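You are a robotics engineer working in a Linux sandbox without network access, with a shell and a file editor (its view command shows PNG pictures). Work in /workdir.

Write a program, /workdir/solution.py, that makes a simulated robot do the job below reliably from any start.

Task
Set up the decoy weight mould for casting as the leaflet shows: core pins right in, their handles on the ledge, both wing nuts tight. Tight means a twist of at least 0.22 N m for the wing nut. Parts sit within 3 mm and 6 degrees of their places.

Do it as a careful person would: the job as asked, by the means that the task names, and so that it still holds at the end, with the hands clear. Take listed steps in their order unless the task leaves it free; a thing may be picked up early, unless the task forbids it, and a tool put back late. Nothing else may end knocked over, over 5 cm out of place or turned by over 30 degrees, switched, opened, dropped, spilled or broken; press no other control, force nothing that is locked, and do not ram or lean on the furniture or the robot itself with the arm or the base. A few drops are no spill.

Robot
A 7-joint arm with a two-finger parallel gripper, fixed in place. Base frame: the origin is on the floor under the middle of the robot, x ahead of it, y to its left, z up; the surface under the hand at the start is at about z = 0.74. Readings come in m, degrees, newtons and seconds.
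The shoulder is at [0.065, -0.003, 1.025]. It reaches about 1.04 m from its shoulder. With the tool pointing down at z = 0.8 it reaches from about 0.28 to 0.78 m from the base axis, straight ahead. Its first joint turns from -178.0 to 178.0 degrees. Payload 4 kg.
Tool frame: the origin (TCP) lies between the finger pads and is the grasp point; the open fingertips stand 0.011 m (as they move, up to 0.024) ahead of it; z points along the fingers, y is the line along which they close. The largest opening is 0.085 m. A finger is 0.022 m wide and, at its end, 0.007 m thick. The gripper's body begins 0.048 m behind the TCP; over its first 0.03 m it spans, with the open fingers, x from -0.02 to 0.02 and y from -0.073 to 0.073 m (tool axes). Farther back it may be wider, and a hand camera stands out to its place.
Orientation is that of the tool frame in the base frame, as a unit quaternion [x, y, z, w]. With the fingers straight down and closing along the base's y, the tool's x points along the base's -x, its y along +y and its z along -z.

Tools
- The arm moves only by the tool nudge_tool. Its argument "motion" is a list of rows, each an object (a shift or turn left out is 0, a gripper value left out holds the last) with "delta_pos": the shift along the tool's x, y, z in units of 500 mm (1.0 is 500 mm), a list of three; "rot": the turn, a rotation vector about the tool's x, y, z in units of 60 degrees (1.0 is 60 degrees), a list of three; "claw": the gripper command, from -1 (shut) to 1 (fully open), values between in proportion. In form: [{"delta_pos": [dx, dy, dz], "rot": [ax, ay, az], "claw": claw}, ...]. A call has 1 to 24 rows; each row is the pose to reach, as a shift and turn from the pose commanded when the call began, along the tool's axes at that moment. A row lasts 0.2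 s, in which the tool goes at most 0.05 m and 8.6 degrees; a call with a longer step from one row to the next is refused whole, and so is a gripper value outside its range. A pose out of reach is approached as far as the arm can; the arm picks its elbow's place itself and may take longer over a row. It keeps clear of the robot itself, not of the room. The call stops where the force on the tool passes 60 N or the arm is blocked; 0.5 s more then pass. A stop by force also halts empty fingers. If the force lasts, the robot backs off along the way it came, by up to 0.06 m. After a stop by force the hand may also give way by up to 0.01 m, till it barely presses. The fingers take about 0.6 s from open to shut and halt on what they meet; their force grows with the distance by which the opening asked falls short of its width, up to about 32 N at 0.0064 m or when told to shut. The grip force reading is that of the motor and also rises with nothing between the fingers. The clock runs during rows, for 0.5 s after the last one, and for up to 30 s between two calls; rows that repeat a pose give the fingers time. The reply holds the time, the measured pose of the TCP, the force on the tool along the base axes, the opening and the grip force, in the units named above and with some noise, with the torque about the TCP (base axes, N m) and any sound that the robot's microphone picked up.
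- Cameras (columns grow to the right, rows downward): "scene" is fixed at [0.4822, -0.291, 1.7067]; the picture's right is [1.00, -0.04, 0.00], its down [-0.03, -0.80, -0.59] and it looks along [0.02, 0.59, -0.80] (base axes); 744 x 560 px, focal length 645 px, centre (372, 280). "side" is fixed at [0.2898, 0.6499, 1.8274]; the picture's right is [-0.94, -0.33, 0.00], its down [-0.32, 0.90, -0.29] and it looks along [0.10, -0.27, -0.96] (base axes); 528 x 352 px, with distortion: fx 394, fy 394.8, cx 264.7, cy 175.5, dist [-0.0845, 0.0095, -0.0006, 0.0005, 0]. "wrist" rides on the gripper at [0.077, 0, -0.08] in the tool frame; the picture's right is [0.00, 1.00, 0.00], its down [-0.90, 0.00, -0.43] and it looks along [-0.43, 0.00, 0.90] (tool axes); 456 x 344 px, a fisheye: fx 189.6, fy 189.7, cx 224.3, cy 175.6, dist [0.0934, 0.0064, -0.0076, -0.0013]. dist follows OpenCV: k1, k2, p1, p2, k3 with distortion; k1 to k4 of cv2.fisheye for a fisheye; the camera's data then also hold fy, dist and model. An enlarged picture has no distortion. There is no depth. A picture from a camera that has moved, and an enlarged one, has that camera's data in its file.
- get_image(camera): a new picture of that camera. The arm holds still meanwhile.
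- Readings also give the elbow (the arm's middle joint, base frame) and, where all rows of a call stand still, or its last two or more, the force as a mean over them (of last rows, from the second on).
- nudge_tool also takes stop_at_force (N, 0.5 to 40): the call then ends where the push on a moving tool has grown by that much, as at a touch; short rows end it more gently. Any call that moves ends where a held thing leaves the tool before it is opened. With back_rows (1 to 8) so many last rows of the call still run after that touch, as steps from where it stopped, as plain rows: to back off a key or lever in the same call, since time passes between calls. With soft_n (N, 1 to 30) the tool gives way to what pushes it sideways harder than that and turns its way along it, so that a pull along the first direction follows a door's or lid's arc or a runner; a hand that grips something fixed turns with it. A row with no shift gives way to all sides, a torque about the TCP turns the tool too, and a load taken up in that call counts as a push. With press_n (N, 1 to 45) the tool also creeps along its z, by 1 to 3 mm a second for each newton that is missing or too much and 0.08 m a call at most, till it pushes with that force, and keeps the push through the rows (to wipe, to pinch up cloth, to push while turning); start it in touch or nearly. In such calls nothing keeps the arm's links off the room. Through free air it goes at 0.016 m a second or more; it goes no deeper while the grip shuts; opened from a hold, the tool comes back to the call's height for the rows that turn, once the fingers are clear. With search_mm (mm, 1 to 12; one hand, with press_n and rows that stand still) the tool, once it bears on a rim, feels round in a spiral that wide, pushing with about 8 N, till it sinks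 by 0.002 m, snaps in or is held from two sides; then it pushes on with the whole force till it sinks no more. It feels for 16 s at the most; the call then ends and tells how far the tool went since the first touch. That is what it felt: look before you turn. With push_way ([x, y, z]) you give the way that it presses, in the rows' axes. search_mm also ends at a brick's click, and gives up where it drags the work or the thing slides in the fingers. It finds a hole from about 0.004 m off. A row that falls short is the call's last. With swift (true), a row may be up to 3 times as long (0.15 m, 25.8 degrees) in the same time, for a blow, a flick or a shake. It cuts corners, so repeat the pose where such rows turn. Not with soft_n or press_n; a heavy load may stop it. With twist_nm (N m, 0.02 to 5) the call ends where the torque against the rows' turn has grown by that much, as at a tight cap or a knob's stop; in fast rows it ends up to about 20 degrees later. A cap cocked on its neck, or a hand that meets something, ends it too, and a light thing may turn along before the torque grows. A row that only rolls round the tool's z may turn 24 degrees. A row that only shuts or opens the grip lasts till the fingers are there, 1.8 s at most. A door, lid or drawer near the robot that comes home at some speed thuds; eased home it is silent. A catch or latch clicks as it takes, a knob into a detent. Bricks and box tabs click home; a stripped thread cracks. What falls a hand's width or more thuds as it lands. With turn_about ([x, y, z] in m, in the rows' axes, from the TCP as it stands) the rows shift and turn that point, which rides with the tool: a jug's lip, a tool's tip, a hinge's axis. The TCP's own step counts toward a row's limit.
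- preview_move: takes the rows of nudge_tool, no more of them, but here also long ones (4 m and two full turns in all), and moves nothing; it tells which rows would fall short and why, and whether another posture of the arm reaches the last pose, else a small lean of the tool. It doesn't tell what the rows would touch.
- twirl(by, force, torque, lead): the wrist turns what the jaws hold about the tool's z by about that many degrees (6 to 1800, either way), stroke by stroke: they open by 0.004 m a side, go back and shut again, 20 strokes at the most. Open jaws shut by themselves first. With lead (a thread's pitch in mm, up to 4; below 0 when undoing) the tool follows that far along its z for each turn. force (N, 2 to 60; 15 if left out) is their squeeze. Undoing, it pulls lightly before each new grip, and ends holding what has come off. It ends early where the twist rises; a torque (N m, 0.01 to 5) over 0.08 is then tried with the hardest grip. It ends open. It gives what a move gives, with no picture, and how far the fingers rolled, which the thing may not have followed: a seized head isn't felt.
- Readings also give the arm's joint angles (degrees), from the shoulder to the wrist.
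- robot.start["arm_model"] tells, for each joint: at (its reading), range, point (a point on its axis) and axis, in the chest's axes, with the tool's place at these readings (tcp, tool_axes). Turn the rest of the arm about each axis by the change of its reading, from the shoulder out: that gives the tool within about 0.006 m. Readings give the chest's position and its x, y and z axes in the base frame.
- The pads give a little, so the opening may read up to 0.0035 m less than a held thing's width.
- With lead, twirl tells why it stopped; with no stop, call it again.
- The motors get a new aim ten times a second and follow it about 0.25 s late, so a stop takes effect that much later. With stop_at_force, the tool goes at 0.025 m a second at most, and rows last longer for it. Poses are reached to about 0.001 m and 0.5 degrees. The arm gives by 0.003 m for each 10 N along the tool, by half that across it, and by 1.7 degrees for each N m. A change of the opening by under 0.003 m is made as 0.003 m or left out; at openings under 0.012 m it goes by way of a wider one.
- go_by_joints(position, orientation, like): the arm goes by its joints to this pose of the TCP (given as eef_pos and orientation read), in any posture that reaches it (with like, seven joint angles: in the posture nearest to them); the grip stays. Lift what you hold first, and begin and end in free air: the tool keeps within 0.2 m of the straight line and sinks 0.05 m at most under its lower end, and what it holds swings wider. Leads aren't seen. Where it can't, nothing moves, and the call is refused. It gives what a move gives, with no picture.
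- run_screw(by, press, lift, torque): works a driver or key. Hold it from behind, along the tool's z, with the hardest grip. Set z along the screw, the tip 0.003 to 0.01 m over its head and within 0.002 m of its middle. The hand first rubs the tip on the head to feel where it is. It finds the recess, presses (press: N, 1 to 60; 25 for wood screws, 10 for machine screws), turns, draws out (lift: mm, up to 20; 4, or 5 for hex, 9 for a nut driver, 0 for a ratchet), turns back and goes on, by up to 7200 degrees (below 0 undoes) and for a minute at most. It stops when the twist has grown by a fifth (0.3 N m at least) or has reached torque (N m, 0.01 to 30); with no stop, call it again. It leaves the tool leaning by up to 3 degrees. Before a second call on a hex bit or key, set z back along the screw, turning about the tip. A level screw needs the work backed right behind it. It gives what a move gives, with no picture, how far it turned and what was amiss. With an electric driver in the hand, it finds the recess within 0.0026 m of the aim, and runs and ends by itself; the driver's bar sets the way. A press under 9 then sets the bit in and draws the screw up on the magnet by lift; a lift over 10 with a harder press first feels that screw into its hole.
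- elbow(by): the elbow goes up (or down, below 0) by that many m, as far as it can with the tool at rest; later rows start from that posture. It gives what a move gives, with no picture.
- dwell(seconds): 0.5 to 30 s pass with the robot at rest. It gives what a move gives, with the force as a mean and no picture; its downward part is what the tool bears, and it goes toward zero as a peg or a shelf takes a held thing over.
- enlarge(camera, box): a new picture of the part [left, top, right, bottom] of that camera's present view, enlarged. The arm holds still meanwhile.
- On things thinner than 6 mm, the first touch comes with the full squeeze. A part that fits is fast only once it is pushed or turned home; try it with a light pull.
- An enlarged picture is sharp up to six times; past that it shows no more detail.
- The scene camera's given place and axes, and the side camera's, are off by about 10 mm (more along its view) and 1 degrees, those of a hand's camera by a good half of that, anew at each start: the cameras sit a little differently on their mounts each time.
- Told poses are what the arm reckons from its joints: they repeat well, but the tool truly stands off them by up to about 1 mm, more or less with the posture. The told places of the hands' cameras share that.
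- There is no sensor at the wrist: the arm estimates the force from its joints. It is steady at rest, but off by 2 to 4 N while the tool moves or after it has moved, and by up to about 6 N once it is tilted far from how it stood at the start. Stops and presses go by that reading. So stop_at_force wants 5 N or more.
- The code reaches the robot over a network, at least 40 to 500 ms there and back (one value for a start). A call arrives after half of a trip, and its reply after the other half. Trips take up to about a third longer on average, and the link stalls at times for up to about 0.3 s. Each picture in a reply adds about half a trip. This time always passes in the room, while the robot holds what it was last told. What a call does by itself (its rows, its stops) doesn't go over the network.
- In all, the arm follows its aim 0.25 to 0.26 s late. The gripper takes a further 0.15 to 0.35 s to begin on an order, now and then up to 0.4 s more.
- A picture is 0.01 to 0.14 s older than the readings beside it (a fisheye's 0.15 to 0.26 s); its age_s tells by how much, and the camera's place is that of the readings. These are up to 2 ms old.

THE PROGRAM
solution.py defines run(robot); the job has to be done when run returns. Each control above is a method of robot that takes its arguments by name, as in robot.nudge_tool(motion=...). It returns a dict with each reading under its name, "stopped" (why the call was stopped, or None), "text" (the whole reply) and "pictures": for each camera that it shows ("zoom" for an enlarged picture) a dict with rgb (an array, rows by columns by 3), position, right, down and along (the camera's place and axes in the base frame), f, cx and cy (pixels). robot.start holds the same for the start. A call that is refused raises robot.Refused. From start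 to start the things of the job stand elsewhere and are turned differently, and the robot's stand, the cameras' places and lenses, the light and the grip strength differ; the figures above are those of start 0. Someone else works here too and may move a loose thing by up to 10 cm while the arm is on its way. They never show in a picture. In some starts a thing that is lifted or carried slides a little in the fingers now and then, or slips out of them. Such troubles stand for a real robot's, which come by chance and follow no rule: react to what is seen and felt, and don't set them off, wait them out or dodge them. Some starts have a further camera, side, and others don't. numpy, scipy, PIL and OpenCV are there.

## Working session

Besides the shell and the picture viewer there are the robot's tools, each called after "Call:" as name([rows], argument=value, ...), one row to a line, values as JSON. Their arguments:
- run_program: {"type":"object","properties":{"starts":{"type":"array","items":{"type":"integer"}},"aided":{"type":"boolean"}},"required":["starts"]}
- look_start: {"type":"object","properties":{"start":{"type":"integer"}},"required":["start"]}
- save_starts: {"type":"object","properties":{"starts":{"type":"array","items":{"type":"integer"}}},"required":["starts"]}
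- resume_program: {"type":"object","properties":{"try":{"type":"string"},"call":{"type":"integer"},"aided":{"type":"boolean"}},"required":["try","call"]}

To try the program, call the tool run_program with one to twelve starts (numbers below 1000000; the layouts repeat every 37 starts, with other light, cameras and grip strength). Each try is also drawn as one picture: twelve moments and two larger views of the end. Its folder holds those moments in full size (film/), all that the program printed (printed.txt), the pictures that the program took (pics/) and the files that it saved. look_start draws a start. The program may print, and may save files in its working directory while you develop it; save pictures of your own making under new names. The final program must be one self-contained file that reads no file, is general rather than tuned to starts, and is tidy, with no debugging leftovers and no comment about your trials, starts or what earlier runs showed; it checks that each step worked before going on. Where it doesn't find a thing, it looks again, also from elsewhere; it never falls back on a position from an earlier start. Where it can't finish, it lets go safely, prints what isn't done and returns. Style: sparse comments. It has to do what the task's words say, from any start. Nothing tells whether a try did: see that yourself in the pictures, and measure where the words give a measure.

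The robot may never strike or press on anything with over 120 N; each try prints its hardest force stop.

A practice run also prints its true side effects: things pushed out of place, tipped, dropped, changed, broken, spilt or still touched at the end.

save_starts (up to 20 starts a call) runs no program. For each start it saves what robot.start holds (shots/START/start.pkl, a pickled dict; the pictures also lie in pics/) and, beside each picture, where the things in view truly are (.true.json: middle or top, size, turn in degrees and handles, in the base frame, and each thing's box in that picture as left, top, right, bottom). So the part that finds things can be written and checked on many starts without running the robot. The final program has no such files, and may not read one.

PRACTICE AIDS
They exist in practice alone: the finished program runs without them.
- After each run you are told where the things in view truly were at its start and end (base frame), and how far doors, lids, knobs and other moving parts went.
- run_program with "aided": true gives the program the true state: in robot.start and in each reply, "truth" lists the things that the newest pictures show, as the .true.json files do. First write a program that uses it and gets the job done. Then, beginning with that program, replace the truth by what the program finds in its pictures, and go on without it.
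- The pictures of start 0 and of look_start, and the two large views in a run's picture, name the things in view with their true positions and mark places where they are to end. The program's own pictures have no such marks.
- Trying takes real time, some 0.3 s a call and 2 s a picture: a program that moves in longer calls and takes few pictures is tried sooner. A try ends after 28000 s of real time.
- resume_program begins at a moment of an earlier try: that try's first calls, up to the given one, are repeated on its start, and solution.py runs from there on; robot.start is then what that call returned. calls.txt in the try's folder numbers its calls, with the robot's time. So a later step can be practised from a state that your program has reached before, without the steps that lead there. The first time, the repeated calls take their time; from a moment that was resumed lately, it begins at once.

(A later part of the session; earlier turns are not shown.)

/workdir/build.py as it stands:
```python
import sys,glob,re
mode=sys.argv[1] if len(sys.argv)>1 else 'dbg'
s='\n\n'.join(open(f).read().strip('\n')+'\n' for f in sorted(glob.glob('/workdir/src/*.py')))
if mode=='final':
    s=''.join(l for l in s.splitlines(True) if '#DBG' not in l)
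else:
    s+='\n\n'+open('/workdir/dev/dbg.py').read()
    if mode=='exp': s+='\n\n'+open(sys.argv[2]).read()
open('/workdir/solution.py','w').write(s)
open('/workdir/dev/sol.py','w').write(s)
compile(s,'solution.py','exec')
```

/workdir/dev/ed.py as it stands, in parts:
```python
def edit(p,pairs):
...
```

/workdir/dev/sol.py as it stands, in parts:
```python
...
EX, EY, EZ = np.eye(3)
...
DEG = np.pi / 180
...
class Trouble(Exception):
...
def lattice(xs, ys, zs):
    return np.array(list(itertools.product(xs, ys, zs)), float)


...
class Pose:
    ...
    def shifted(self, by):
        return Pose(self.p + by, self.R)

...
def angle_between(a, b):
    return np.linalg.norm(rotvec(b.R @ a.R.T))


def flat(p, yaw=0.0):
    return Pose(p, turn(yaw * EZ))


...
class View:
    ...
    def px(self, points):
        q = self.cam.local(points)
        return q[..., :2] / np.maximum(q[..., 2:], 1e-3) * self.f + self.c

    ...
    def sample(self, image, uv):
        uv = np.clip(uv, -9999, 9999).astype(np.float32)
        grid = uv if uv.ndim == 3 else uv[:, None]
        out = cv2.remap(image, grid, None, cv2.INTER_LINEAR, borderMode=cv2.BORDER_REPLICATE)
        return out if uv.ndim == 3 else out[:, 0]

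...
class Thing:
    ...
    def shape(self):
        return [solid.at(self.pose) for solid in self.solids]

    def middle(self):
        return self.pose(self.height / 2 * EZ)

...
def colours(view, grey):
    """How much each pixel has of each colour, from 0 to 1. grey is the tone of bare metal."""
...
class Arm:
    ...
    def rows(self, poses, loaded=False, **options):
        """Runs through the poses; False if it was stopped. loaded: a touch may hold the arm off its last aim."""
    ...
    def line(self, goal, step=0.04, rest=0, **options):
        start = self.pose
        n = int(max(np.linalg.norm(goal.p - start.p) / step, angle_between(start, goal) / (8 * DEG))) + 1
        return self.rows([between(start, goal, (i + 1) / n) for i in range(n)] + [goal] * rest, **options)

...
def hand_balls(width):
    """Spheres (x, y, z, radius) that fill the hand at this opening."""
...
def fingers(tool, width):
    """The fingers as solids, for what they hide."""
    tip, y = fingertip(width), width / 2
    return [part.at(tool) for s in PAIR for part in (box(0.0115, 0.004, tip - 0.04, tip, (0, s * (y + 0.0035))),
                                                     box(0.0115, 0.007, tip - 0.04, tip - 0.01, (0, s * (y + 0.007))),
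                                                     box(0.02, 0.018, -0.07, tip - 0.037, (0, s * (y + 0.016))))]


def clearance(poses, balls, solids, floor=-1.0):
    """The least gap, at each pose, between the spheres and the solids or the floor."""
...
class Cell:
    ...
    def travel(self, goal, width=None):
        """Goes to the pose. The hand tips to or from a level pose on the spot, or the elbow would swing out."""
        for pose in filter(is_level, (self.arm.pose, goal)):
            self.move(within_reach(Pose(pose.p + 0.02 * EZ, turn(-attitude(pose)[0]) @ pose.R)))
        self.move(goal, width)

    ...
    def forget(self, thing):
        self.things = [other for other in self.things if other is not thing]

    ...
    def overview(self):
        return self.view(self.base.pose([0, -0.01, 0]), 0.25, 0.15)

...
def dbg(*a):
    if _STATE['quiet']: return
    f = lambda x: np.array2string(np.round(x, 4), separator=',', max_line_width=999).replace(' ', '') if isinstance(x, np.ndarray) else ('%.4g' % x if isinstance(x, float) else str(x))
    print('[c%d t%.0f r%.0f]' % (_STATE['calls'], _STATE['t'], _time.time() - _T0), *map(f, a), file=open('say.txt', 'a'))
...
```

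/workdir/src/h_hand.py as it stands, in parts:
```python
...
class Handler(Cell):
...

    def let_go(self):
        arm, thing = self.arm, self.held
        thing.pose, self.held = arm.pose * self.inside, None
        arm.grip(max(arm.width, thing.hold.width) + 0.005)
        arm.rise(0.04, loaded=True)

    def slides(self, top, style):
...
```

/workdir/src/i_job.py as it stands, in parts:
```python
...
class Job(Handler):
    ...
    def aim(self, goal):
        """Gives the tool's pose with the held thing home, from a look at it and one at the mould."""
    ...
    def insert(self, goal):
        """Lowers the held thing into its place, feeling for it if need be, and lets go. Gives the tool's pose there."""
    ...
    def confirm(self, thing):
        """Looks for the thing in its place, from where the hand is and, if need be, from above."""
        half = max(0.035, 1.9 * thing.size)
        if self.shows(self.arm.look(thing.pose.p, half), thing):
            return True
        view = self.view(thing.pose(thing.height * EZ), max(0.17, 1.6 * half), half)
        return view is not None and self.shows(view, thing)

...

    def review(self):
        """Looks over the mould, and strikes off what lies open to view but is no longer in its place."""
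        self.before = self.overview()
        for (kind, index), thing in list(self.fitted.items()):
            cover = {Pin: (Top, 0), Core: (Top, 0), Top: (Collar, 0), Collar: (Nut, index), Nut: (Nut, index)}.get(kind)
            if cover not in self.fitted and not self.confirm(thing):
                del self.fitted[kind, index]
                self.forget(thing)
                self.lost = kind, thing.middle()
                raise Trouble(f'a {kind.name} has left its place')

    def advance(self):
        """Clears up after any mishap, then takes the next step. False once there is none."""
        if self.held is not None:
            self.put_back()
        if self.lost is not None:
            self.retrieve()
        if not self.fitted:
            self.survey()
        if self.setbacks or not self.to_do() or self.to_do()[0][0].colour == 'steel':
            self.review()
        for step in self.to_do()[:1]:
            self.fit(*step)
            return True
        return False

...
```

```bash
cd /workdir && cat src/g_cell.py; cat dev/resume.py; cat dev/log.sh dev/sum.sh
```

```text
class Cell:
    """The arm, and what it has seen of the bench."""

    def __init__(self, robot):
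        self.arm = Arm(robot)
        self.bench = BENCH
        self.base = self.leaflet = self.grey = None
        self.things = []
        self.held, self.inside, self.squeezed = None, None, 0.0
        self.lost = self.before = None
        self.setbacks = 0
        self.spots = np.zeros((0, 3))
        self.most_strain, self.dice = STRAIN, np.random.default_rng(0)

    def solids(self, but=None):
        return [solid for thing in self.things if thing not in (but, self.held) for solid in thing.shape()]

    def balls(self, *widths):
        """Spheres that fill the hand and what it holds."""
        balls = [hand_balls(width) for width in widths]
        if self.held is not None:
            balls += [solid.at(self.inside).balls() for solid in self.held.solids]
        return np.vstack(balls)

    def level(self, point, but=None):
        """The height of what lies under a point."""
        line = np.array([*point[:2], self.bench]) + np.arange(0, 0.05, 0.0005)[:, None] * EZ
        solids = [s for t in self.things if t is not but and isinstance(t, (Base, Block, Top)) for s in t.shape()]
        return max([self.bench] + [z for solid in solids for z in line[solid.distance(line) < 0, 2]])

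    def risky(self, poses):
        """Which of the poses are over the mould or near the bench's front edge."""
        places = self.base.pose.local([pose.p for pose in poses])
        return (self.base.solids[0].distance(places * [1, 1, 0] - 0.02 * EZ) < 0.02) | (places[:, 1] < -0.23)

    def way(self, goal, width):
        """Rows to the pose by a free way. What is held goes slowly and low, and little of the way over the mould."""
        arm, solids = self.arm, self.solids()
        balls = self.balls(arm.width, arm.width if width is None else width)
        floor, margin, step = (0.017, 0.012, 0.01) if self.held else (0.045, 0.018, 0.04)
        joint = arm.reply['joint angles'][6] * DEG
        roll = joint + wrap(attitude(arm.pose)[1] - joint)
        ends, options = [arm.pose, goal], []
        tight = clearance(ends, balls, solids) - 0.001
        for bow in (0, 0.05, -0.05, 0.1, 0.18, 0.28):
            poses = route(arm.pose, goal, roll, bow)
            above = clearance(poses, balls, [], self.bench + floor)
            poses = [pose.shifted(-z * EZ) for pose, z in zip(poses, above if self.held else np.minimum(above, 0))]
            wanted = [min(margin, *(t + 0.5 * apart(pose.p, end.p) for t, end in zip(tight, ends))) for pose in poses]
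            rise = lifted(poses, balls, solids, np.array(wanted), [end.p[2] for end in ends])
            cost = np.sum(0.003 + rise + (0.05 * self.risky(poses) if self.held else 0))
            options.append((cost, [within_reach(pose.shifted(z * EZ)) for pose, z in zip(poses, rise)]))
            if not self.held and rise.max() < 0.05:
                break
        poses = min(options, key=lambda option: option[0])[1]
        dbg('travel gap', np.round([o[0] for o in options], 2), 'top', max(p.p[2] for p in poses) - self.bench)  #DBG
        legs = [[arm.pose, poses[0]], poses, [poses[-1], goal]]
        return [pose for leg, size in zip(legs, (0.6, 1, 0.6)) if leg is poses or gap_between(*leg) > 0.002
                for pose in spaced(leg, size * step)[1:] + leg[-1:]] + [goal]

    def travel(self, goal, width=None):
        """Goes to the pose. The hand tips to or from a level pose on the spot, or the elbow would swing out."""
        for pose in filter(is_level, (self.arm.pose, goal)):
            self.move(within_reach(Pose(pose.p + 0.02 * EZ, turn(-attitude(pose)[0]) @ pose.R)))
        self.move(goal, width)

    def move(self, goal, width=None):
        arm = self.arm
        arm.mend_posture()
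        for attempt in range(2):
            poses = self.way(goal, width)
            if width is not None:
                arm.set_claw(width)
            arm.rows(poses)
            self.keep()
            if arm.is_at(goal):
                return
            if arm.stopped or arm.force[2] > 8:
                break
            arm.plain_posture()
        arm.raise_elbow()
        arm.rise(0.03, loaded=True)
        raise Trouble('the arm was stopped on its way')

    def keep(self):
        """Raises if what was held has left the fingers, or has turned in them."""
        arm, thing = self.arm, self.held
        if thing is None or arm.width > max(self.squeezed - 0.005, 0.002):
            return
        arm.rows([arm.pose] * 3)
        self.squeezed = arm.width
        if arm.width < 0.002:
            self.held, self.lost = None, (getattr(thing, 'kind', type(thing)), arm.pose.p)
            self.forget(thing)
            arm.rise(0.04, rest=5)
            raise Trouble(f'a {thing.name} slipped out of the fingers')
        if not thing.caught(arm.width):
            raise Trouble(f'a {thing.name} turned in the fingers')

    def forget(self, thing):
        self.things = [other for other in self.things if other is not thing]

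    def viewpoint(self, point, distance, roll=0.0):
        """A free tool pose whose camera sees the point from about straight above, or None."""
        out, solids, balls = bearing(point - SHOULDER), self.solids(), self.balls(OPEN)
        sight = CAM_AT + distance * np.array([-np.sin(12 * DEG), 0, np.cos(12 * DEG)])
        options = itertools.product((0, 6, 12, 18, 24, 32, 40, 50, 60, -10, -20), (0, 30, -30, 60, -60, 90, -90))
        for lean, extra in sorted(options, key=lambda o: abs(o[0]) + abs(o[1]) / 2):
            R = downward(out + roll + extra * DEG, lean * DEG * np.cross(heading(out), EZ))
            pose = Pose(point - R @ sight, R)
            if (reachable(pose, REACH - 0.005) and abs(attitude(pose)[1]) < 160 * DEG
                    and clearance([pose], balls, solids, self.bench + 0.025)[0] > 0.015):
                return pose
        return None

    def view(self, point, distance, half, roll=0.0):
        for extra in (0, 0.03, 0.07):
            pose = self.viewpoint(point, distance + extra, roll)
            if pose is not None:
                self.travel(pose, OPEN)
                return self.arm.look(point, half)
        return None

    def glimpses(self):
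        """Wide views in which to seek the mould: by the fixed camera, then by the hand's from high up."""
        arm = self.arm
        height, width = arm.robot.start['pictures']['scene']['rgb'].shape[:2]
        yield View(arm.picture('scene', [0, 0, width, height]))
        for angle in (20, -15, 55, -50, 0):
            out = heading(angle * DEG)
            self.travel(Pose(SHOULDER + 0.45 * out + 0.05 * EZ, downward(bearing(out), 20 * DEG * np.cross(out, EZ))))
            yield arm.look(SHOULDER * [1, 1, 0] + 0.62 * out + BENCH * EZ, 0.4)

    def find_mould(self):
        self.arm.plain_posture()
        for view in self.glimpses():
            score, pose = spot_base(view, [0.3, 0, BENCH + FACE], 0.75, 0.005, np.arange(0, 360, 7.5) * DEG)
            dbg('base', score, pose.p)  #DBG
            if score < 0.3:
                continue
            base = self.base = Base(pose)
            base.pose, _ = fit_pose([view], base.outline, pose, [0.005, 0.005, 0, 0, 0, 0.08], (4, 3, 2, 2))
            score, foot = spot_leaflet(view, base.pose)
            foot = base.pose.inv() * foot if score > 0.2 else flat([0, 0.14, -FACE])
            self.leaflet = Leaflet(base.pose * foot)
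            self.things = [base, self.leaflet]
            base.done = self.leaflet.done = True
            with suppress(Trouble):
                if self.calibrate(foot):
                    return self.find_leaflet()
        raise Trouble('the mould was not found')

    def calibrate(self, foot):
        """Finds the mould's pose and the hand camera's error from views of the mould and of the finger pads."""
        arm, base, guess, views, found = self.arm, self.base, self.base.pose, [], []
        sigma = np.array([0.005] * 3 + [0.01] * 3 + [0.05, 0.05, 0.002, 0.001, 0.001, 0.1])
        marks = base.outline(EZ)[::8, :3]

        def misfit(x):
            for v in views:
                v.correct(x[:6])
            points = guess.nudged(x[6:])(marks)
            return np.concatenate([x / sigma] + [(v.px(points) - uv).ravel() for v, uv in zip(views, found)])

        def adopt(x):
            arm.fix, base.pose = x[:6], guess.nudged(x[6:])
            self.leaflet.pose, self.bench = base.pose * foot, base.pose.p[2] - FACE

        for distance, roll in ((0.25, 0), (0.19, -80), (0.19, 80), (0.17, 0)):
            view = self.view(base.pose.p, distance, 0.125 if views else 0.16, roll * DEG)
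            if view is None:
                continue
            yaws = bearing(base.pose.R[:, 0]) + np.arange(-9, 10, 1.5) * DEG
            start = base.pose if views else spot_base(view, base.pose.p, 0.22, 0.002, yaws)[1]
            fits = [snap(view, base.outline, start.shifted(rise * EZ), [0.004, 0.004, 0.006, 0.01, 0.01, 0.02], 0.014)
                    for rise in (0, -0.007, 0.007)]
            pose, share = max(fits, key=lambda fit: fit[1])
            dbg('base view', [round(f[1], 2) for f in fits], pose.p)  #DBG
            if share > 0.5:
                views.append(view)
                found.append(view.px(pose(marks)))
                x = least_squares(misfit, np.zeros(12), x_scale=sigma).x
                adopt(x)
            elif not views:
                return False
        if len(views) < 3:
            return False
        face = base.pose(frame(0.1, 0.021, 0, 0.01)[:, :3])
        self.grey = np.median(views[-1].sample(tones(views[-1]), views[-1].px(face)), 0)
        self.travel(self.viewpoint(base.pose([0, -0.1, 0]), 0.2) or arm.pose, 0.026)
        arm.grip(0.026)
        hand = arm.look(arm.pose([0.011, 0, 0.003]), 0.03)
        pads = placed(pads_outline(arm.width), hand.tool)
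        shapes = [base.outline(base.pose.local(v.cam.p)) for v in views]

        def outlines(x):
            for v in views + [hand]:
                v.correct(x[:6])
            return [placed(s, guess.nudged(x[6:])) for s in shapes] + [pads]

        best = 0.5, x
        for rise in (0, -0.0015, 0.0015, -0.003, 0.003):
            start = x + np.r_[-rise * CAM_AXES[2], 0, 0, 0, 0, 0, rise, 0, 0, 0]
            y, _ = fit_edges(views + [hand], outlines, sigma, (6, 4, 3, 2, 2), start)
            offset, strength = hand.seek(*traced(hand, pads), 3)
            best = max(best, (np.mean((np.abs(offset) < 1.5) & (strength > 3)), y), key=lambda pair: pair[0])
            dbg('fix', best[0], np.round(y * 1e3, 1))  #DBG
            if best[0] > 0.8:
                break
        adopt(best[1])
        return True

    def find_leaflet(self):
        view = self.view(self.leaflet.pose([0, -0.02, 0.04]), 0.3, 0.3)
        if view is not None:
            score, foot = spot_leaflet(view, self.base.pose)
            dbg('leaflet', view.n, score, foot.p, bearing(foot.R[:, 0]) / DEG, 'was', self.leaflet.pose.local(foot.p))  #DBG
            dbg_mark(view, placed(frame(0.21, 0.1485, 0, 0.01), foot * Pose(Leaflet.slant / 2, turn(60 * DEG * EX))))  #DBG
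            if score > 0.3:
                self.leaflet.pose = foot

    def stations(self):
        """Points of the bench over which to look, in the order of a round that begins near the mould."""
        mould, order = self.base.pose, [self.arm.pose.p]
        points = mould([[x, y, -FACE] for y in (-0.16, 0.06, 0.28, -0.38) for x in np.arange(-2, 3) * 0.22])
        sheet = self.leaflet.pose.local(points)
        points = [p for p, q in zip(points, sheet) if 0.27 < apart(p, SHOULDER) < 1.05
                  and (q[1] < 0.02 or abs(q[0]) > Leaflet.half)]
        while points:
            points.sort(key=lambda p: apart(p, order[-1]) + 2 * max(apart(p, mould.p), 0.3)
                        + (abs(mould.local(p)[1] + 0.05) > 0.2))
            order.append(points.pop(0))
        return order[1:]

    def loose(self, kind):
        return [thing for thing in self.things if isinstance(thing, kind) and not thing.done]

    def missing(self, kind):
        return kind.count - sum(isinstance(thing, kind) and thing.done for thing in self.things)

    def scan(self, view, middle, half):
        """Brings the list of loose things up to date from a view; gives those that it shows."""
        maps, eye, fresh = colours(view, self.grey), view.cam.p, []
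        cover = fingers(view.tool, self.arm.width) + [s for thing in self.things if thing.done for s in thing.shape()]
        ground = np.maximum(maps['wood'], view.covered(cover, 0.002))
        for kind in KINDS:
            found = []
            for index in range(len(kind.rests) if self.missing(kind) else 0):
                for thing in spot(view, maps, kind, index, self.bench, middle, 1.4 * half):
                    around = view.px(arc(thing.middle(), 1.3 * kind.size + 0.012, 24)[:, :3])
                    around = around[view.inside(around)]
                    if (len(around) >= 8 and view.sample(ground, around).mean() > 0.45
                            and not hidden(thing.middle(), eye, cover, 0.004)):
                        self.settle(thing, eye)
                        rate(thing, view, maps)
                        found.append(thing)
            for old in self.loose(kind):
                if view.inside(view.px(old.middle()), 45) and not hidden(old.middle(), eye, cover, 0.004):
                    old.score = 0
            for thing in sorted(found, key=lambda t: -t.score - 2 * LENIENCE * (t.score > CERTAIN and not t.rest)):
                twins = [t for t in self.loose(kind) if apart(t.middle(), thing.middle()) < max(0.018, 1.5 * kind.size)]
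                if thing.score < DOUBTFUL or set(twins) & set(fresh) or hidden(thing.middle(), eye, cover, 0.002):
                    continue
                if kind is not Block and (thing.score > CERTAIN or not self.enough(kind)):
                    cover += thing.shape()
                if all(twin.score < thing.score for twin in twins):
                    self.things = [t for t in self.things if t not in twins] + [thing]
                    fresh.append(thing)
            least = np.inf if not self.missing(kind) else CERTAIN if self.enough(kind) else 0
            self.things = [t for t in self.things if t not in self.loose(kind) or t.score > least]
        self.note_spots(view, maps['wood'], middle)
        dbg('scan', view.n, [(t.name, t.rest, np.round(t.parts, 2).tolist(), _err(self, t)) for t in fresh])  #DBG
        return [thing for thing in fresh if thing in self.things]

    def note_spots(self, view, wood, middle):
        """Keeps the points within easy reach where the view shows bare bench all round."""
        grid = np.array([[*(np.round(middle[:2] / 0.03) + ij) * 0.03, self.bench]
                         for ij in itertools.product(range(-5, 6), repeat=2)])
        uv = view.px(grid[:, None] + circles((0.012, 0), (0.03, 0), (0.05, 0), n=12)[:, :3])
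        bare = (view.sample(wood, uv) * view.inside(uv)).mean(1) > 0.93
        handy = [p for p in grid[bare] if 0.36 < apart(p, SHOULDER) < 0.7]
        self.spots = np.unique(np.vstack([self.spots] + handy), axis=0)

    def settle(self, thing, eye):
        """Slides a thing along its line of sight onto what it lies on."""
        if isinstance(thing, (Top, Block)):
            return
        rise = self.level(thing.middle()) - self.bench
        if rise and not thing.rest and isinstance(thing, (Pin, Cup)):
            rise -= 0.009
        sight = eye - thing.pose(thing.height * EZ)
        thing.pose = thing.pose.shifted(sight * rise / sight[2])

    def enough(self, kind):
        return sum(thing.score > CERTAIN for thing in self.loose(kind)) >= self.missing(kind)

    def survey(self):
        """Looks over the bench till all things are known."""
        for point in self.stations():
            if all(map(self.enough, KINDS)):
                return
            view = self.view(point, 0.3, 0.15)
            if view is not None:
                self.scan(view, point, 0.15)

    def overview(self):
        return self.view(self.base.pose([0, -0.01, 0]), 0.25, 0.15)

    def patch(self, kind, view, near, reach, before=None):
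        """Points of the largest patch within reach of a point that looks like the kind but is no known thing, or None.

        On the mould, steel shows only as a change from a view before.
        """
        maps, steel = colours(view, self.grey), kind.colour == 'steel'
        ground = [thing for thing in self.things if thing.done and thing is not self.leaflet]
        mould = view.covered([solid for thing in ground for solid in thing.shape()], 0.003)
        mask = maps[kind.colour] > 0.5
        if steel:
            mask = np.where(mould, before is not None and changed(view, before, self.base.pose.p[2]), mask)
        known = [self.leaflet] + [t for t in self.things if not t.done and (steel or not isinstance(t, Block))]
        known += [t for t in ground if not steel and (t.colour == kind.colour or isinstance(t, Cup))]
        mask &= ~view.covered([s for thing in known for s in thing.shape()] + fingers(view.tool, self.arm.width), 0.002)
        scale = view.f / np.linalg.norm(view.cam.p - near)
        mask = mask.astype(np.uint8)
        for step, size in ((cv2.MORPH_OPEN, 0.001), (cv2.MORPH_CLOSE, 0.005), (cv2.MORPH_OPEN, 0.003)):
            disc = cv2.getStructuringElement(cv2.MORPH_ELLIPSE, (int(size * scale) | 1,) * 2)
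            mask = cv2.morphologyEx(mask, step, disc)
        count, labels, stats, centres = cv2.connectedComponentsWithStats(mask)
        bench = np.maximum(maps['wood'], mould | view.covered(self.solids(), 0.003))
        for i in sorted(range(1, count), key=lambda i: -stats[i, cv2.CC_STAT_AREA]):
            level = self.bench
            for _ in range(2):
                level = self.level(view.hit(centres[i], level + 0.008))
            points = view.hit(np.argwhere(labels == i)[::5, ::-1], level + 0.008)
            middle = points.mean(0)
            area = stats[i, cv2.CC_STAT_AREA] * (view.cam.local(middle)[2] / view.f) ** 2
            around = view.sample(bench, view.px(arc(middle, 1.3 * kind.size + 0.02, 24)[:, :3]))
            if (kind.area / 2.5 < area < kind.area * 2.5 and apart(middle, near) < reach and around.mean() > 0.7
                    and view.inside(centres[i], 0.012 * scale)):
                dbg('patch', view.n, kind.name, round(area * 1e6), middle)  #DBG
                dbg_mark(view, points)  #DBG
                return points
        return None
import sys,glob,base64,zlib,subprocess
a=sys.argv[1].split(':'); d=glob.glob(f'/workdir/runs/{int(a[0]):03d}_start{a[1]}')[0]
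blob=base64.b64encode(zlib.compress(open(f'{d}/s{int(sys.argv[2]):03d}.pkl','rb').read())).decode()
body=open(sys.argv[3]).read() if len(sys.argv)>3 else "def run(robot):\n    _load(robot).finish()\n"
open('/tmp/exp.py','w').write(f"def _load(robot,cls=None):\n    import zlib,base64\n    return _restore(cls or globals().get('Job') or Handler,robot,_pk.loads(zlib.decompress(base64.b64decode('{blob}'))))\n"+body)
subprocess.run(['python3','/workdir/build.py','exp','/tmp/exp.py']); print(d.split('/')[-1])
#!/bin/bash
# usage: log.sh RUN:START [from_call] [to_call]  -- compact log
d=$(ls -d /workdir/runs/$(printf %03d ${1%%:*})_start${1##*:}); 
awk -v a=${2:-0} -v b=${3:-99999} '{c=substr($1,3)+0} c>=a&&c<=b' $d/say.txt | grep -v 'travel gap' | sed -E 's/ t[0-9]+ r[0-9]+\]/]/; s/ to \[[^]]*\]//; s/ T \[[^]]*\]//; s/ q \[[^]]*\]//; s/stop_at_force/saf/' | cut -c1-${W:-190}
#!/bin/bash
# usage: sum.sh RUN  -- troubles and oddities of each start of a run
for d in /workdir/runs/$(printf %03d $1)_start*; do echo "== $(basename $d) $(tail -1 $d/say.txt | cut -d']' -f1)] $(tail -1 $d/printed.txt | cut -c1-120)"
grep -E "TROUBLE|draw|stopped in|thud|crack|lean -?[1-9]|twist.* [3-6]$" $d/say.txt | grep -v "force on the tool changed" | sed -E 's/ t[0-9]+ r[0-9]+\]/]/; s/ to \[[^]]*\]//; s/ T \[[^]]*\]//; s/ q \[[^]]*\]//' | cut -c1-${W:-150} | head -${N:-25}; done
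```

```bash
cd /workdir && W=260 dev/log.sh 40:305 168 184; ls runs/040_start305 | head -30; ls runs/040_start305/pics | sed -n 1,200p | grep -E "^(1[6-9])" | head -30
```

```text
[c168] rows 24  err [-0.7,0.4,-0.6] [-0.1,0.,-0.2] F [0.9,-3.8,-3.9] w 0.0521  
[c169] rows 24  err [0.3,0.1,-1.6] [-0.2,0.1,0.2] F [0.3,-3.3,-4.8] w 0.0521  
[c170] rows 13  err [-0.1,0.4,-1.5] [-0.3,-0.2,-0.1] F [0.55,-2.39,-4.44] w 0.0521  
[c171] in hand 60 mould top [-0.18,-0.06,0.83] [-0.,0.3,0.1] 0.814 
[c172] sight 61 [-0.41,-0.,-0.66,-0.11,-0.32,-0.17] 0.3582
[c173] rows 3  err [0.4,-0.4,-0.3] [0.2,0.1,-0.2] F [-1.3,-1.8,-4.8] w 0.0521  
[c174] rows 23 {'saf': 7} err [0.,0.8,2.5] [-0.2,0.1,0.3] F [-0.5,-2.3,2.1] w 0.0521  
[c174] down [-0.77,0.15,0.86] 0.001515
[c175] rows 5 {'saf': 18} err [0.,0.,9.4] [0.,0.,0.] F [-3.1,-4.3,15.1] w 0.0521  
[c176] rows 3  err [-0.4,-0.1,9.5] [0.3,0.,0.] F [0.35,-1.79,0.26] w 0.0567  
[c177] rows 5  err [-0.8,-0.1,-2.7] [0.,0.,0.] F [1.,-3.4,-0.4] w 0.0567  
[c178] sight 62 [0.18,-0.26,-0.1,0.48,-0.11,0.3] 0.4468
[c178] confirm 62 mould top 0 [-0.18,-0.04,-0.11] 0.8744 0.1 [0.1,-0.1,-0.2] 
[c179] rows 11  err [-0.3,-0.3,-0.9] [0.2,-0.,0.] F [0.77,-2.74,-0.16] w 0.0849  
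[c180] scan 63 [('pouring cup', 0, [1.0, 0.68], [0.78, 0.291, 0.755]), ('brass collar', 0, [1.0, 0.81], [0.829, 0.312, 0.744])]
[c180] plan brass collar lean 24 slack 0.018 cost 1.246
[c181] rows 4  err [-0.,-0.3,0.1] [-0.,0.1,0.4] F [0.6,-2.6,1.1] w 0.045  
[c182] standoff 64 brass collar snap [-0.42,-0.05,0.] 0.5677 both [-0.05,-0.02,0.92,0.,0.,0.] 0.6044 
[c183] rows 3  err [0.4,0.3,-0.3] [-0.,0.1,-0.1] F [0.25,-2.88,-0.18] w 0.04  
[c184] rows 5 {'saf': 8} err [0.3,-0.2,-0.6] [-0.,0.,-0.1] F [0.6,-3.2,-0.2] w 0.04  
calls.txt
e006.pkl
e019.pkl
e020.pkl
e021.pkl
e023.pkl
e026.pkl
e027.pkl
e028.pkl
e031.pkl
e032.pkl
e033.pkl
e036.pkl
e037.pkl
e038.pkl
e041.pkl
e042.pkl
e043.pkl
e046.pkl
e047.pkl
e048.pkl
e050.pkl
e051.pkl
e052.pkl
e053.pkl
e054.pkl
e055.pkl
e060.pkl
e061.pkl
e062.pkl
166_zoom.json
166_zoom.png
167_zoom.json
167_zoom.png
172_zoom.json
172_zoom.png
174_zoom.json
174_zoom.png
175_zoom.json
175_zoom.png
176_zoom.json
176_zoom.png
177_zoom.json
177_zoom.png
178_zoom.json
178_zoom.png
179_zoom.json
179_zoom.png
181_zoom.json
181_zoom.png
183_zoom.json
183_zoom.png
185_zoom.json
185_zoom.png
194_zoom.json
194_zoom.png
196_zoom.json
196_zoom.png
```

View /workdir/start0/pics/000_scene.png

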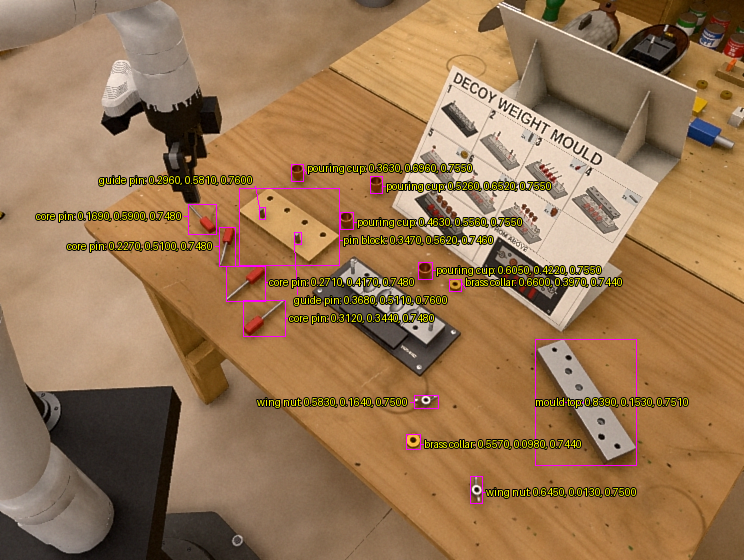

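```bash
cd /workdir && cat solution.py | tail -20; sed -n 170,182p runs/040_start305/calls.txt | cut -c1-400; ls runs | tail -8; cat dev/e_drop.py | head -40
```

```text
    d = dict(cell=_pack({k: v for k, v in c.__dict__.items() if k != 'arm'}), shape=a.lens['rgb'].shape, n=_STATE['n'], calls=_STATE['calls'],
             arm=_pack(dict({k: v for k, v in a.__dict__.items() if k not in ('robot', 'reply', 'last', 'lens')}, lens=lens, offsets=a.offsets[-9:],
                            reply={k: v for k, v in a.reply.items() if k not in ('pictures', 'truth')})))
    _pk.dump(d, open('s%03d.pkl' % _STATE['calls'], 'wb'))
def _restore(cls, robot, d):
    c = object.__new__(cls); memo = {}
    c.lost = c.before = None; c.most_strain = STRAIN; c.setbacks = 0
    c.__dict__.update(_unpack(d['cell'], memo)); c.dice = np.random.default_rng(0)
    if 'hold' in c.__dict__: c.inside = c.__dict__.pop('hold')
    a = c.arm = object.__new__(Arm); a.__dict__.update(_unpack(d['arm'], memo)); a.robot = robot
    a.lens['rgb'] = np.zeros(d['shape'], np.uint8); a.last = {}
    _STATE['n'] = d['n']; _STATE['calls'] = d['calls']
    return c
def _tick():
    _STATE['calls'] += 1; _STATE['own'] = _STATE.get('own', 0) + 1
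    if _STATE['own'] > _STATE.get('budget', 800): raise SystemError('debug budget used up')


def run(robot):
    print(robot.start['text'])
170 341.4 s nudge_tool
171 341.6 s enlarge
172 341.9 s enlarge
173 343.4 s nudge_tool
174 348.7 s nudge_tool
175 350.4 s nudge_tool
176 353.0 s nudge_tool
177 355.5 s nudge_tool
178 355.7 s enlarge
179 358.9 s nudge_tool
180 359.1 s enlarge
181 362.6 s nudge_tool
182 362.8 s enlarge
040_start308
040_start333
040_start334
040_start336
040_start337
040_start340
040_start349
041_start305
class Dropper(Job):
    """Practice only: lets go of things on the way."""
    schedule = {}
    def travel(self, goal, width=None):
        step = (self.to_do() or [None])[0]
        near = self.base is not None and self.held is not None and step and apart((goal * self.inside).p, self.base.pose(step[0].places[step[1]])) < 0.01
        key = step and (step[0].__name__, step[1])
        if near and key in self.schedule:
            left = self.schedule.pop(key)
            poses = self.way(goal, width)
            n = max([i for i, p in enumerate(poses) if apart(p.p, goal.p) >= left] + [2])
            arm = self.arm
            head, tail = poses[:max(n - 3, 1)], poses[max(n - 3, 1):n + 3]
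            arm.rows(head)
            arm.set_claw(arm.width + 0.012)
            arm.rows(tail)
            dbg('DROP', key, left)
            arm.grip(arm.width); arm.rise(0.03); arm.grip(0)
            self.keep()
        return Job.travel(self, goal, width)
def _go(job, schedule, budget=800):
    _STATE['budget'] = budget
    job.schedule = dict(schedule)
    try:
        job.finish(); print('The mould is set up.')
    except Trouble as t:
        print('Stopped:', t, len(job.to_do()))
```

```bash
cd /workdir && cat > /tmp/exp.py <<'EOF'
def run(robot):
    print(robot.start['text'])
    r = robot.enlarge(camera='wrist', box=[100, 60, 350, 310])
    print(r['text'])
EOF
python3 build.py exp /tmp/exp.py; cat runs/041_start305/printed.txt
```

```text
t: 350.4
eef_pos: [0.6776, 0.2835, 0.7993]
orientation: [0.922, -0.38, 0.063, 0.028]
wrist_force: [-3.1, -4.3, 15.1]
ft_torque: [0.35, 0.17, 0.09]
gripper_width: 0.0521
grip_force: 24.5
joint angles: [32.6, 62.8, 13.0, 48.5, -4.3, 67.1, -70.0]
elbow: [0.379, 0.1968, 1.216]
joints allow a turn about the tool's z of: [120.0, -270.0]
chest position: [-0.0003, -0.0002, 1.0248]
chest axes: [[1.0, 0.0, 0.0003], [0.0, 1.0, 0.0002], [-0.0003, -0.0002, 1.0]]
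```

Call:
resume_program(try="040_start305", call=176)

```text
start 305: the program ran to its end; ended at 353 s after 1 calls; force stops 0; side effects: none; picture: runs/042_start305/film.png
truly, at the start (base frame, m): guide pin middle [0.509, 0.533, 0.76], turned -60.0 degrees; guide pin middle [0.559, 0.446, 0.76], turned -60.0 degrees; core pin middle [0.252, 0.419, 0.748], turned -160.0 degrees; pouring cup middle [0.453, 0.207, 0.755], turned 112.0 degrees; core pin middle [0.354, 0.394, 0.748], turned -73.0 degrees; pouring cup middle [0.306, 0.568, 0.755], turned 30.0 degrees; core pin middle [0.413, 0.364, 0.748], turned -41.0 degrees; pouring cup middle [0.78, 0.292, 0.755], turned -141.0 degrees; core pin middle [0.455, 0.287, 0.748], turned -28.0 degrees; pouring cup middle [0.582, 0.19, 0.755], turned 79.0 degrees; mould top middle [0.97, 0.034, 0.751], turned -171.0 degrees; brass collar middle [0.829, 0.313, 0.744], turned -13.0 degrees; brass collar middle [0.616, 0.063, 0.744], turned -103.0 degrees; wing nut middle [0.704, -0.011, 0.75], turned 144.0 degrees; wing nut middle [0.714, 0.047, 0.75], turned -32.0 degrees
truly, at the end (base frame, m): guide pin middle [0.719, 0.224, 0.766], turned -105.0 degrees; guide pin middle [0.639, 0.342, 0.766], turned -75.0 degrees; core pin middle [0.693, 0.229, 0.766], turned -45.0 degrees; pouring cup middle [0.453, 0.207, 0.755], turned 112.0 degrees; core pin middle [0.662, 0.243, 0.766], turned -44.0 degrees; pouring cup middle [0.306, 0.568, 0.755], turned 30.0 degrees; core pin middle [0.649, 0.275, 0.766], turned -45.0 degrees; pouring cup middle [0.78, 0.292, 0.755], turned -141.0 degrees; core pin middle [0.618, 0.29, 0.766], turned -45.0 degrees; pouring cup middle [0.582, 0.19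, 0.755], turned 79.0 degrees; mould top middle [0.679, 0.283, 0.777], turned 135.0 degrees; brass collar middle [0.829, 0.313, 0.744], turned -13.0 degrees; brass collar middle [0.616, 0.063, 0.744], turned -103.0 degrees; wing nut middle [0.704, -0.011, 0.75], turned 144.0 degrees; wing nut middle [0.714, 0.047, 0.75], turned -32.0 degrees; pin block middle [0.553, 0.5, 0.746], turned -60.0 degrees
t: 353.0
eef_pos: [0.6772, 0.2834, 0.7994]
orientation: [0.922, -0.38, 0.062, 0.026]
wrist_force: [0.3, -2.2, 2.1]
mean force: [0.35, -1.79, 0.26]
ft_torque: [0.29, 0.07, -0.1]
gripper_width: 0.0567
grip_force: 0.0
joint angles: [32.5, 62.6, 12.9, 48.9, -4.4, 66.8, -69.9]
elbow: [0.3791, 0.1962, 1.217]
joints allow a turn about the tool's z of: [120.0, -270.0]
chest position: [-0.0, -0.0001, 1.0248]
chest axes: [[1.0, 0.0, 0.0], [0.0, 1.0, 0.0], [0.0, 0.0, 1.0]]
1.40 times; it has an f, cx and cy of its own
```

```bash
cd /workdir && cat src/f_room.py | sed -n 1,45p; cat dev/ed.py; ls runs/040_start305/s*.pkl | tr '\n' ' ' | sed 's#runs/040_start305/##g'; grep -n "def sample" -A10 src/b_view.py; grep -n "def colours" -A28 src/d_spot.py
```

```text
def hand_balls(width):
    """Spheres (x, y, z, radius) that fill the hand at this opening."""
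    tip, y = fingertip(width), width / 2
    balls = [(0, 0, -0.075, 0.027), (-0.038, 0, -0.125, 0.024), (0.08, 0, -0.095, 0.027), (0, 0, -HAND, 0.06)]
    balls += [(0, 0, z, 0.04) for z in (-0.11, -0.15, -0.19, -0.24)]
    for s in (-1, 1):
        balls += [(x, s * (y + 0.0033), tip - z, 0.0033) for x in (-0.0078, 0, 0.0078) for z in (0.0033, 0.009)]
        balls += [(x, s * (y + 0.006), tip - z, 0.006) for x in (-0.006, 0, 0.006) for z in (0.015, 0.025, 0.035)]
        balls += [(x, s * (y + 0.018), tip - 0.052, 0.014) for x in (-0.006, 0.006)]
        balls += [(0, s * 0.052, -0.065, 0.021), (0.058, s * 0.025, -0.16, 0.028)]
    return np.array(balls)


def fingers(tool, width):
    """The fingers as solids, for what they hide."""
    tip, y = fingertip(width), width / 2
    return [part.at(tool) for s in PAIR for part in (box(0.0115, 0.004, tip - 0.04, tip, (0, s * (y + 0.0035))),
                                                     box(0.0115, 0.007, tip - 0.04, tip - 0.01, (0, s * (y + 0.007))),
                                                     box(0.02, 0.018, -0.07, tip - 0.037, (0, s * (y + 0.016))))]


def clearance(poses, balls, solids, floor=-1.0):
    """The least gap, at each pose, between the spheres and the solids or the floor."""
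    points = np.stack([pose(balls[:, :3]) for pose in poses])
    gap = points[..., 2] - floor
    for solid in solids:
        gap = np.minimum(gap, solid.distance(points))
    return (gap - balls[:, 3]).min(1)


def within_reach(pose):
    """The pose, moved towards or away from the robot just as far as the arm needs."""
    out = wrist_of(pose) - SHOULDER
    r = np.hypot(*out[:2])
    limits = np.sqrt(np.maximum(np.array([0.265, REACH + 0.002]) ** 2 - out[2] ** 2, 0.18 ** 2))
    return pose.shifted((np.clip(r, *limits) - r) * heading(bearing(out)))


def gap_between(a, b):
    """How far the hand and what it holds go, at the most, from pose a to pose b."""
    return max(np.linalg.norm(b.p - a.p), 0.1 * angle_between(a, b))


def spaced(poses, step):
    """Poses along the same way, but evenly spread: a step or 8 degrees apart at the most."""
def edit(p,pairs):
    p='/workdir/src/'+p; s=open(p).read()
    for a,b in pairs:
        if isinstance(a,tuple):
            i=s.index(a[0]); j=s.index(a[1],i) if a[1] else len(s); s=s[:i]+b+s[j:]
        else:
            assert s.count(a)==1,(p,a,s.count(a)); s=s.replace(a,b)
    open(p,'w').write(s)
s015.pkl s044.pkl s051.pkl s065.pkl s072.pkl s082.pkl s089.pkl s099.pkl s106.pkl s116.pkl s123.pkl s134.pkl s141.pkl s170.pkl s178.pkl s188.pkl s195.pkl s205.pkl s212.pkl s227.pkl s301.pkl s314.pkl s391.pkl s400.pkl s408.pkl s417.pkl s424.pkl s434.pkl s441.pkl s452.pkl s459.pkl 32:    def sample(self, image, uv):
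33-        uv = np.clip(uv, -9999, 9999).astype(np.float32)
34-        grid = uv if uv.ndim == 3 else uv[:, None]
35-        out = cv2.remap(image, grid, None, cv2.INTER_LINEAR, borderMode=cv2.BORDER_REPLICATE)
36-        return out if uv.ndim == 3 else out[:, 0]
37-
38-    def covered(self, solids, margin):
39-        """The pixels that the solids cover, each grown by the margin."""
40-        mask = np.zeros(self.rgb.shape[:2], np.uint8)
41-        for solid in solids:
42-            corners = np.clip(self.px(solid.corners(margin)), -20000, 20000).astype(np.int32)
72:def colours(view, grey):
73-    """How much each pixel has of each colour, from 0 to 1. grey is the tone of bare metal."""
74-    light, red, yellow = cv2.split(tones(view) - grey)
75-    wood = (np.abs(red - 0.27) < 0.08) & (np.abs(yellow - 0.44) < 0.1)
76-    light -= np.percentile(light[wood], 40) if wood.sum() > 100 else np.median(light)
77-
78-    def over(value, limit, width):
79-        return np.clip((value - limit) / width + 0.5, 0, 1)
80-
81-    tint = np.abs(red) + np.abs(yellow)
82-    maps = {'grey': over(-tint, -0.22, 0.2) * over(light, -1.3, 0.3),
83-            'steel': over(-tint, -0.42, 0.25) * over(light, -0.7, 0.3),
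84-            'red': over(red, 0.62, 0.2) * over(0.55 * red - yellow, 0, 0.2),
85-            'copper': over(red, 0.43, 0.12) * over(yellow - 0.5 * red, 0, 0.2),
86-            'brass': over(yellow + 0.6 * np.clip(light, -1, 0.5) - red, 0.45, 0.14) * over(-red, -0.4, 0.1),
87-            'pale': over(0.3 * light - red, -0.18, 0.08) * over(yellow, 0.22, 0.1) * over(-yellow, -0.55, 0.1),
88-            'wood': (over(-np.abs(red - 0.26), -0.14, 0.05) * over(-np.abs(yellow - 0.5), -0.22, 0.05)
89-                     * over(light, -0.9, 0.2))}
90-    return {**maps, **{'-' + name: 1 - image for name, image in maps.items()}}
91-
92-
93-def changed(view, before, level):
94-    """The pixels that differ from an earlier view, taken from about the same place, of things near that level."""
95-    pixels = np.moveaxis(np.indices(view.rgb.shape[:2])[::-1], 0, -1)
96-    now, then = tones(view)[..., 0], before.sample(tones(before)[..., 0], before.px(view.hit(pixels, level)))
97-    then += np.median(now - then)
98-    around = np.ones((3, 3), np.uint8)
99-    return (now > cv2.dilate(then, around) + 0.18) | (now < cv2.erode(then, around) - 0.18)
100-
```

```bash
cd /workdir && python3 - <<'EOF'
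import sys; sys.path.insert(0,'dev')
from ed import edit
edit('h_hand.py',[("""    def let_go(self):
        arm, thing = self.arm, self.held
""","""    def let_go(self):
        \"\"\"Eases off first, as opening under load gives a jolt.\"\"\"
        arm, thing = self.arm, self.held
        if arm.pose.p[2] - arm.aim.p[2] > 0.002:
            arm.rows([arm.pose] * 2, loaded=True)
""")])
edit('i_job.py',[(("    def review(self):","    def advance(self):"),'''    def push_home(self, core):
        """Pushes a core pin that has backed out under the top right in again, with the shut fingers."""
        arm, plan = self.arm, self.plan(core, [core.pose], 0.03)
        view = self.view(core.pose([0, -0.02, core.height]), 0.18, 0.06)
        if plan is None or view is None:
            raise Trouble('a core pin is out of reach')
        ys = np.arange(-0.07, 0.016, 0.001)
        red = view.sample(colours(view, self.grey)['red'], view.px(core.pose(lattice([0], ys, [0.015])))) > 0.5
        if red.sum() < 20:
            raise Trouble('a core pin has come out from under the top')
        path = [plan[0].shifted(y * core.pose.R[:, 1]) for y in np.arange(ys[red][0] - 0.03, 0, 0.0015)]
        gaps = clearance(path, hand_balls(0), core.shape())
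        self.travel(path[0].shifted(0.03 * EZ), 0)
        if arm.line(path[0], 0.006, stop_at_force=8):
            arm.rows([pose for pose, gap in zip(path, gaps) if gap > -0.001], stop_at_force=15)
        gap = clearance([arm.pose], hand_balls(0), core.shape())[0]
        dbg('push home', view.n, 'end', ys[red][0], 'gap', gap)  #DBG
        arm.line(path[0].shifted(0.03 * EZ), 0.005, loaded=True)
        if gap > 0.001:
            raise Trouble('a core pin would not go right in')

    def review(self):
        """Looks over the mould, and strikes off what lies open to view but is no longer in its place."""
        self.before = self.overview()
        for (kind, index), thing in list(self.fitted.items()):
            cover = {Pin: (Top, 0), Top: (Collar, 0), Collar: (Nut, index), Nut: (Nut, index)}.get(kind)
            if cover in self.fitted or self.confirm(thing):
                continue
            if kind is Core and (Top, 0) in self.fitted:
                self.push_home(thing)
                continue
            del self.fitted[kind, index]
            self.forget(thing)
            self.lost = kind, thing.middle()
            raise Trouble(f'a {kind.name} has left its place')

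''')])
EOF
cat > /tmp/e1.py <<'EOF'
def run(robot):
    job = _load(robot)
    kind, goal = Top, None
    thing = job.held
    goals = [job.base.pose * flat(kind.places[0], a * DEG) for a in range(0, 360, kind.spin)]
    goal = min(goals, key=lambda g: angle_between(g, job.arm.pose * job.inside))
    job.insert(goal)
    thing.pose = goal
    print(job.confirm(thing))
    thing.done = True
    job.fitted[kind, 0] = thing
    job.review()
EOF
python3 dev/resume.py 40:305 170 /tmp/e1.py
```

```text
040_start305
```

Call:
resume_program(try="040_start305", call=170)

```text
start 305: the program ran to its end; ended at 361 s after 16 calls; force stops 0; side effects: none; picture: runs/043_start305/film.png
truly, at the start (base frame, m): guide pin middle [0.509, 0.533, 0.76], turned -60.0 degrees; guide pin middle [0.559, 0.446, 0.76], turned -60.0 degrees; core pin middle [0.252, 0.419, 0.748], turned -160.0 degrees; pouring cup middle [0.453, 0.207, 0.755], turned 112.0 degrees; core pin middle [0.354, 0.394, 0.748], turned -73.0 degrees; pouring cup middle [0.306, 0.568, 0.755], turned 30.0 degrees; core pin middle [0.413, 0.364, 0.748], turned -41.0 degrees; pouring cup middle [0.78, 0.292, 0.755], turned -141.0 degrees; core pin middle [0.455, 0.287, 0.748], turned -28.0 degrees; pouring cup middle [0.582, 0.19, 0.755], turned 79.0 degrees; mould top middle [0.97, 0.034, 0.751], turned -171.0 degrees; brass collar middle [0.829, 0.313, 0.744], turned -13.0 degrees; brass collar middle [0.616, 0.063, 0.744], turned -103.0 degrees; wing nut middle [0.704, -0.011, 0.75], turned 144.0 degrees; wing nut middle [0.714, 0.047, 0.75], turned -32.0 degrees
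truly, at the end (base frame, m): guide pin middle [0.718, 0.224, 0.766], turned -90.0 degrees; guide pin middle [0.639, 0.343, 0.766], turned -75.0 degrees; core pin middle [0.7, 0.237, 0.766], turned -45.0 degrees; pouring cup middle [0.453, 0.207, 0.755], turned 112.0 degrees; core pin middle [0.677, 0.26, 0.766], turned -45.0 degrees; pouring cup middle [0.306, 0.568, 0.755], turned 30.0 degrees; core pin middle [0.655, 0.282, 0.766], turned -45.0 degrees; pouring cup middle [0.78, 0.292, 0.755], turned -141.0 degrees; core pin middle [0.633, 0.306, 0.766], turned -45.0 degrees; pouring cup middle [0.582, 0.19, 0.755], turned 79.0 degrees; mould top middle [0.679, 0.283, 0.777], turned 135.0 degrees; brass collar middle [0.829, 0.313, 0.744], turned -13.0 degrees; brass collar middle [0.616, 0.063, 0.744], turned -103.0 degrees; wing nut middle [0.704, -0.011, 0.75], turned 144.0 degrees; wing nut middle [0.714, 0.047, 0.75], turned -32.0 degrees; pin block middle [0.553, 0.5, 0.746], turned -60.0 degrees
True
```

```bash
cd /workdir && W=220 dev/log.sh 43:305; cat > /tmp/e2.py <<'EOF'
def run(robot):
    job = _load(robot)
    for (kind, index), thing in job.fitted.items():
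        print(kind.name, index)
    job.review()
    job.review()
EOF
python3 dev/resume.py 40:305 178 /tmp/e2.py
```

```text
[c171] in hand 60 mould top [-0.33,0.05,0.93] [0.,0.3,0.1] 0.8125 
[c172] sight 61 [-0.58,-0.03,-0.79,-0.32,-0.63,-0.32] 0.3693
[c173] rows 3  err [0.5,-0.5,0.3] [0.3,0.,-0.1] F [-1.7,-2.1,-5.] w 0.0521  
[c174] rows 23 {'saf': 7} err [0.,0.9,2.7] [-0.3,0.1,-0.1] F [0.1,-3.1,-2.5] w 0.0521 stopped in row 23: the force on the tool changed by as much as was asked 
[c174] down [-0.95,0.04,0.87] 0.001662
[c175] rows 5 {'saf': 18} err [0.3,0.1,9.6] [0.1,-0.1,0.] F [-3.1,-3.8,11.5] w 0.0521  
[c176] rows 2  err [-0.1,-0.4,-0.1] [-0.1,0.,-0.] F [0.,-3.,-2.4] w 0.0521  
[c177] rows 3  err [0.1,-0.4,0.] [0.1,-0.,0.1] F [-0.39,-2.63,0.97] w 0.0567  
[c178] rows 5  err [-0.3,-0.4,-0.] [0.1,-0.1,0.] F [2.6,-2.,-1.] w 0.0567  
[c179] sight 62 [0.15,0.72,1.28,-0.22,0.01,-0.66] 0.6105
[c179] confirm 62 mould top 0 [0.17,-0.04,-0.93] 0.8341 -0.1 [-0.2,0.6,0.4] 
[c180] rows 11  err [0.3,-0.8,-0.7] [0.1,-0.1,0.4] F [0.21,-2.04,0.08] w 0.0849  
[c182] sight 64 [0.12,0.45,0.18,-0.19,-0.08,-0.65] 0.2741
[c182] confirm 64 core pin 0 [-0.36,0.35,0.04] 0.8 -0.4 [-0.6,0.8,0.2] 
[c183] sight 65 [-0.57,0.75,-0.76,-0.5,-0.05,-1.3] 0.5333
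[c183] confirm 65 core pin 0 [-0.05,-0.37,0.08] 0.8 -0.5 [-1.,-0.2,-0.7] 
[c184] sight 66 [-0.08,0.91,1.13,0.01,0.31,-0.92] 0.6517
[c184] confirm 66 core pin 0 [-0.27,0.1,-0.05] 0.7636 -0.5 [-1.,0.7,1.1] 
[c185] sight 67 [-0.29,0.89,0.59,-0.1,-0.1,-1.07] 0.5656
[c185] confirm 67 core pin 0 [0.3,0.2,-0.05] 0.7846 -0 [-0.5,0.6,0.5] 
[c186] sight 68 [-0.14,0.65,0.57,-1.02,-1.09,-1.1] 0.756
[c186] confirm 68 mould top 0 [0.33,0.06,-0.67] 0.8118 -0.1 [-0.2,0.4,-0.1] 
040_start305
```

Call:
resume_program(try="040_start305", call=178)

```text
start 305: the program crashed; ended at 375 s after 11 calls; force stops 0; side effects: none; picture: runs/044_start305/film.png
truly, at the start (base frame, m): guide pin middle [0.509, 0.533, 0.76], turned -60.0 degrees; guide pin middle [0.559, 0.446, 0.76], turned -60.0 degrees; core pin middle [0.252, 0.419, 0.748], turned -160.0 degrees; pouring cup middle [0.453, 0.207, 0.755], turned 112.0 degrees; core pin middle [0.354, 0.394, 0.748], turned -73.0 degrees; pouring cup middle [0.306, 0.568, 0.755], turned 30.0 degrees; core pin middle [0.413, 0.364, 0.748], turned -41.0 degrees; pouring cup middle [0.78, 0.292, 0.755], turned -141.0 degrees; core pin middle [0.455, 0.287, 0.748], turned -28.0 degrees; pouring cup middle [0.582, 0.19, 0.755], turned 79.0 degrees; mould top middle [0.97, 0.034, 0.751], turned -171.0 degrees; brass collar middle [0.829, 0.313, 0.744], turned -13.0 degrees; brass collar middle [0.616, 0.063, 0.744], turned -103.0 degrees; wing nut middle [0.704, -0.011, 0.75], turned 144.0 degrees; wing nut middle [0.714, 0.047, 0.75], turned -32.0 degrees
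truly, at the end (base frame, m): guide pin middle [0.719, 0.224, 0.766], turned -105.0 degrees; guide pin middle [0.639, 0.342, 0.766], turned -75.0 degrees; core pin middle [0.693, 0.229, 0.766], turned -45.0 degrees; pouring cup middle [0.453, 0.207, 0.755], turned 112.0 degrees; core pin middle [0.662, 0.243, 0.766], turned -44.0 degrees; pouring cup middle [0.306, 0.568, 0.755], turned 30.0 degrees; core pin middle [0.649, 0.275, 0.766], turned -45.0 degrees; pouring cup middle [0.78, 0.292, 0.755], turned -141.0 degrees; core pin middle [0.622, 0.294, 0.766], turned -45.0 degrees; pouring cup middle [0.582, 0.19, 0.755], turned 79.0 degrees; mould top middle [0.679, 0.283, 0.777], turned 135.0 degrees; brass collar middle [0.829, 0.313, 0.744], turned -13.0 degrees; brass collar middle [0.616, 0.063, 0.744], turned -103.0 degrees; wing nut middle [0.704, -0.011, 0.75], turned 144.0 degrees; wing nut middle [0.714, 0.047, 0.75], turned -32.0 degrees; pin block middle [0.553, 0.5, 0.746], turned -60.0 degrees
guide pin 0
guide pin 1
core pin 0
core pin 1
core pin 2
core pin 3
mould top 0
Traceback (most recent call last):
  File "solution.py", line 2107, in run
    job.review()
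    ~~~~~~~~~~^^
  File "solution.py", line 1970, in review
    self.push_home(thing)
    ~~~~~~~~~~~~~~^^^^^^^
  File "solution.py", line 1960, in push_home
    raise Trouble('a core pin would not go right in')
<run_path>.Trouble: a core pin would not go right in
```

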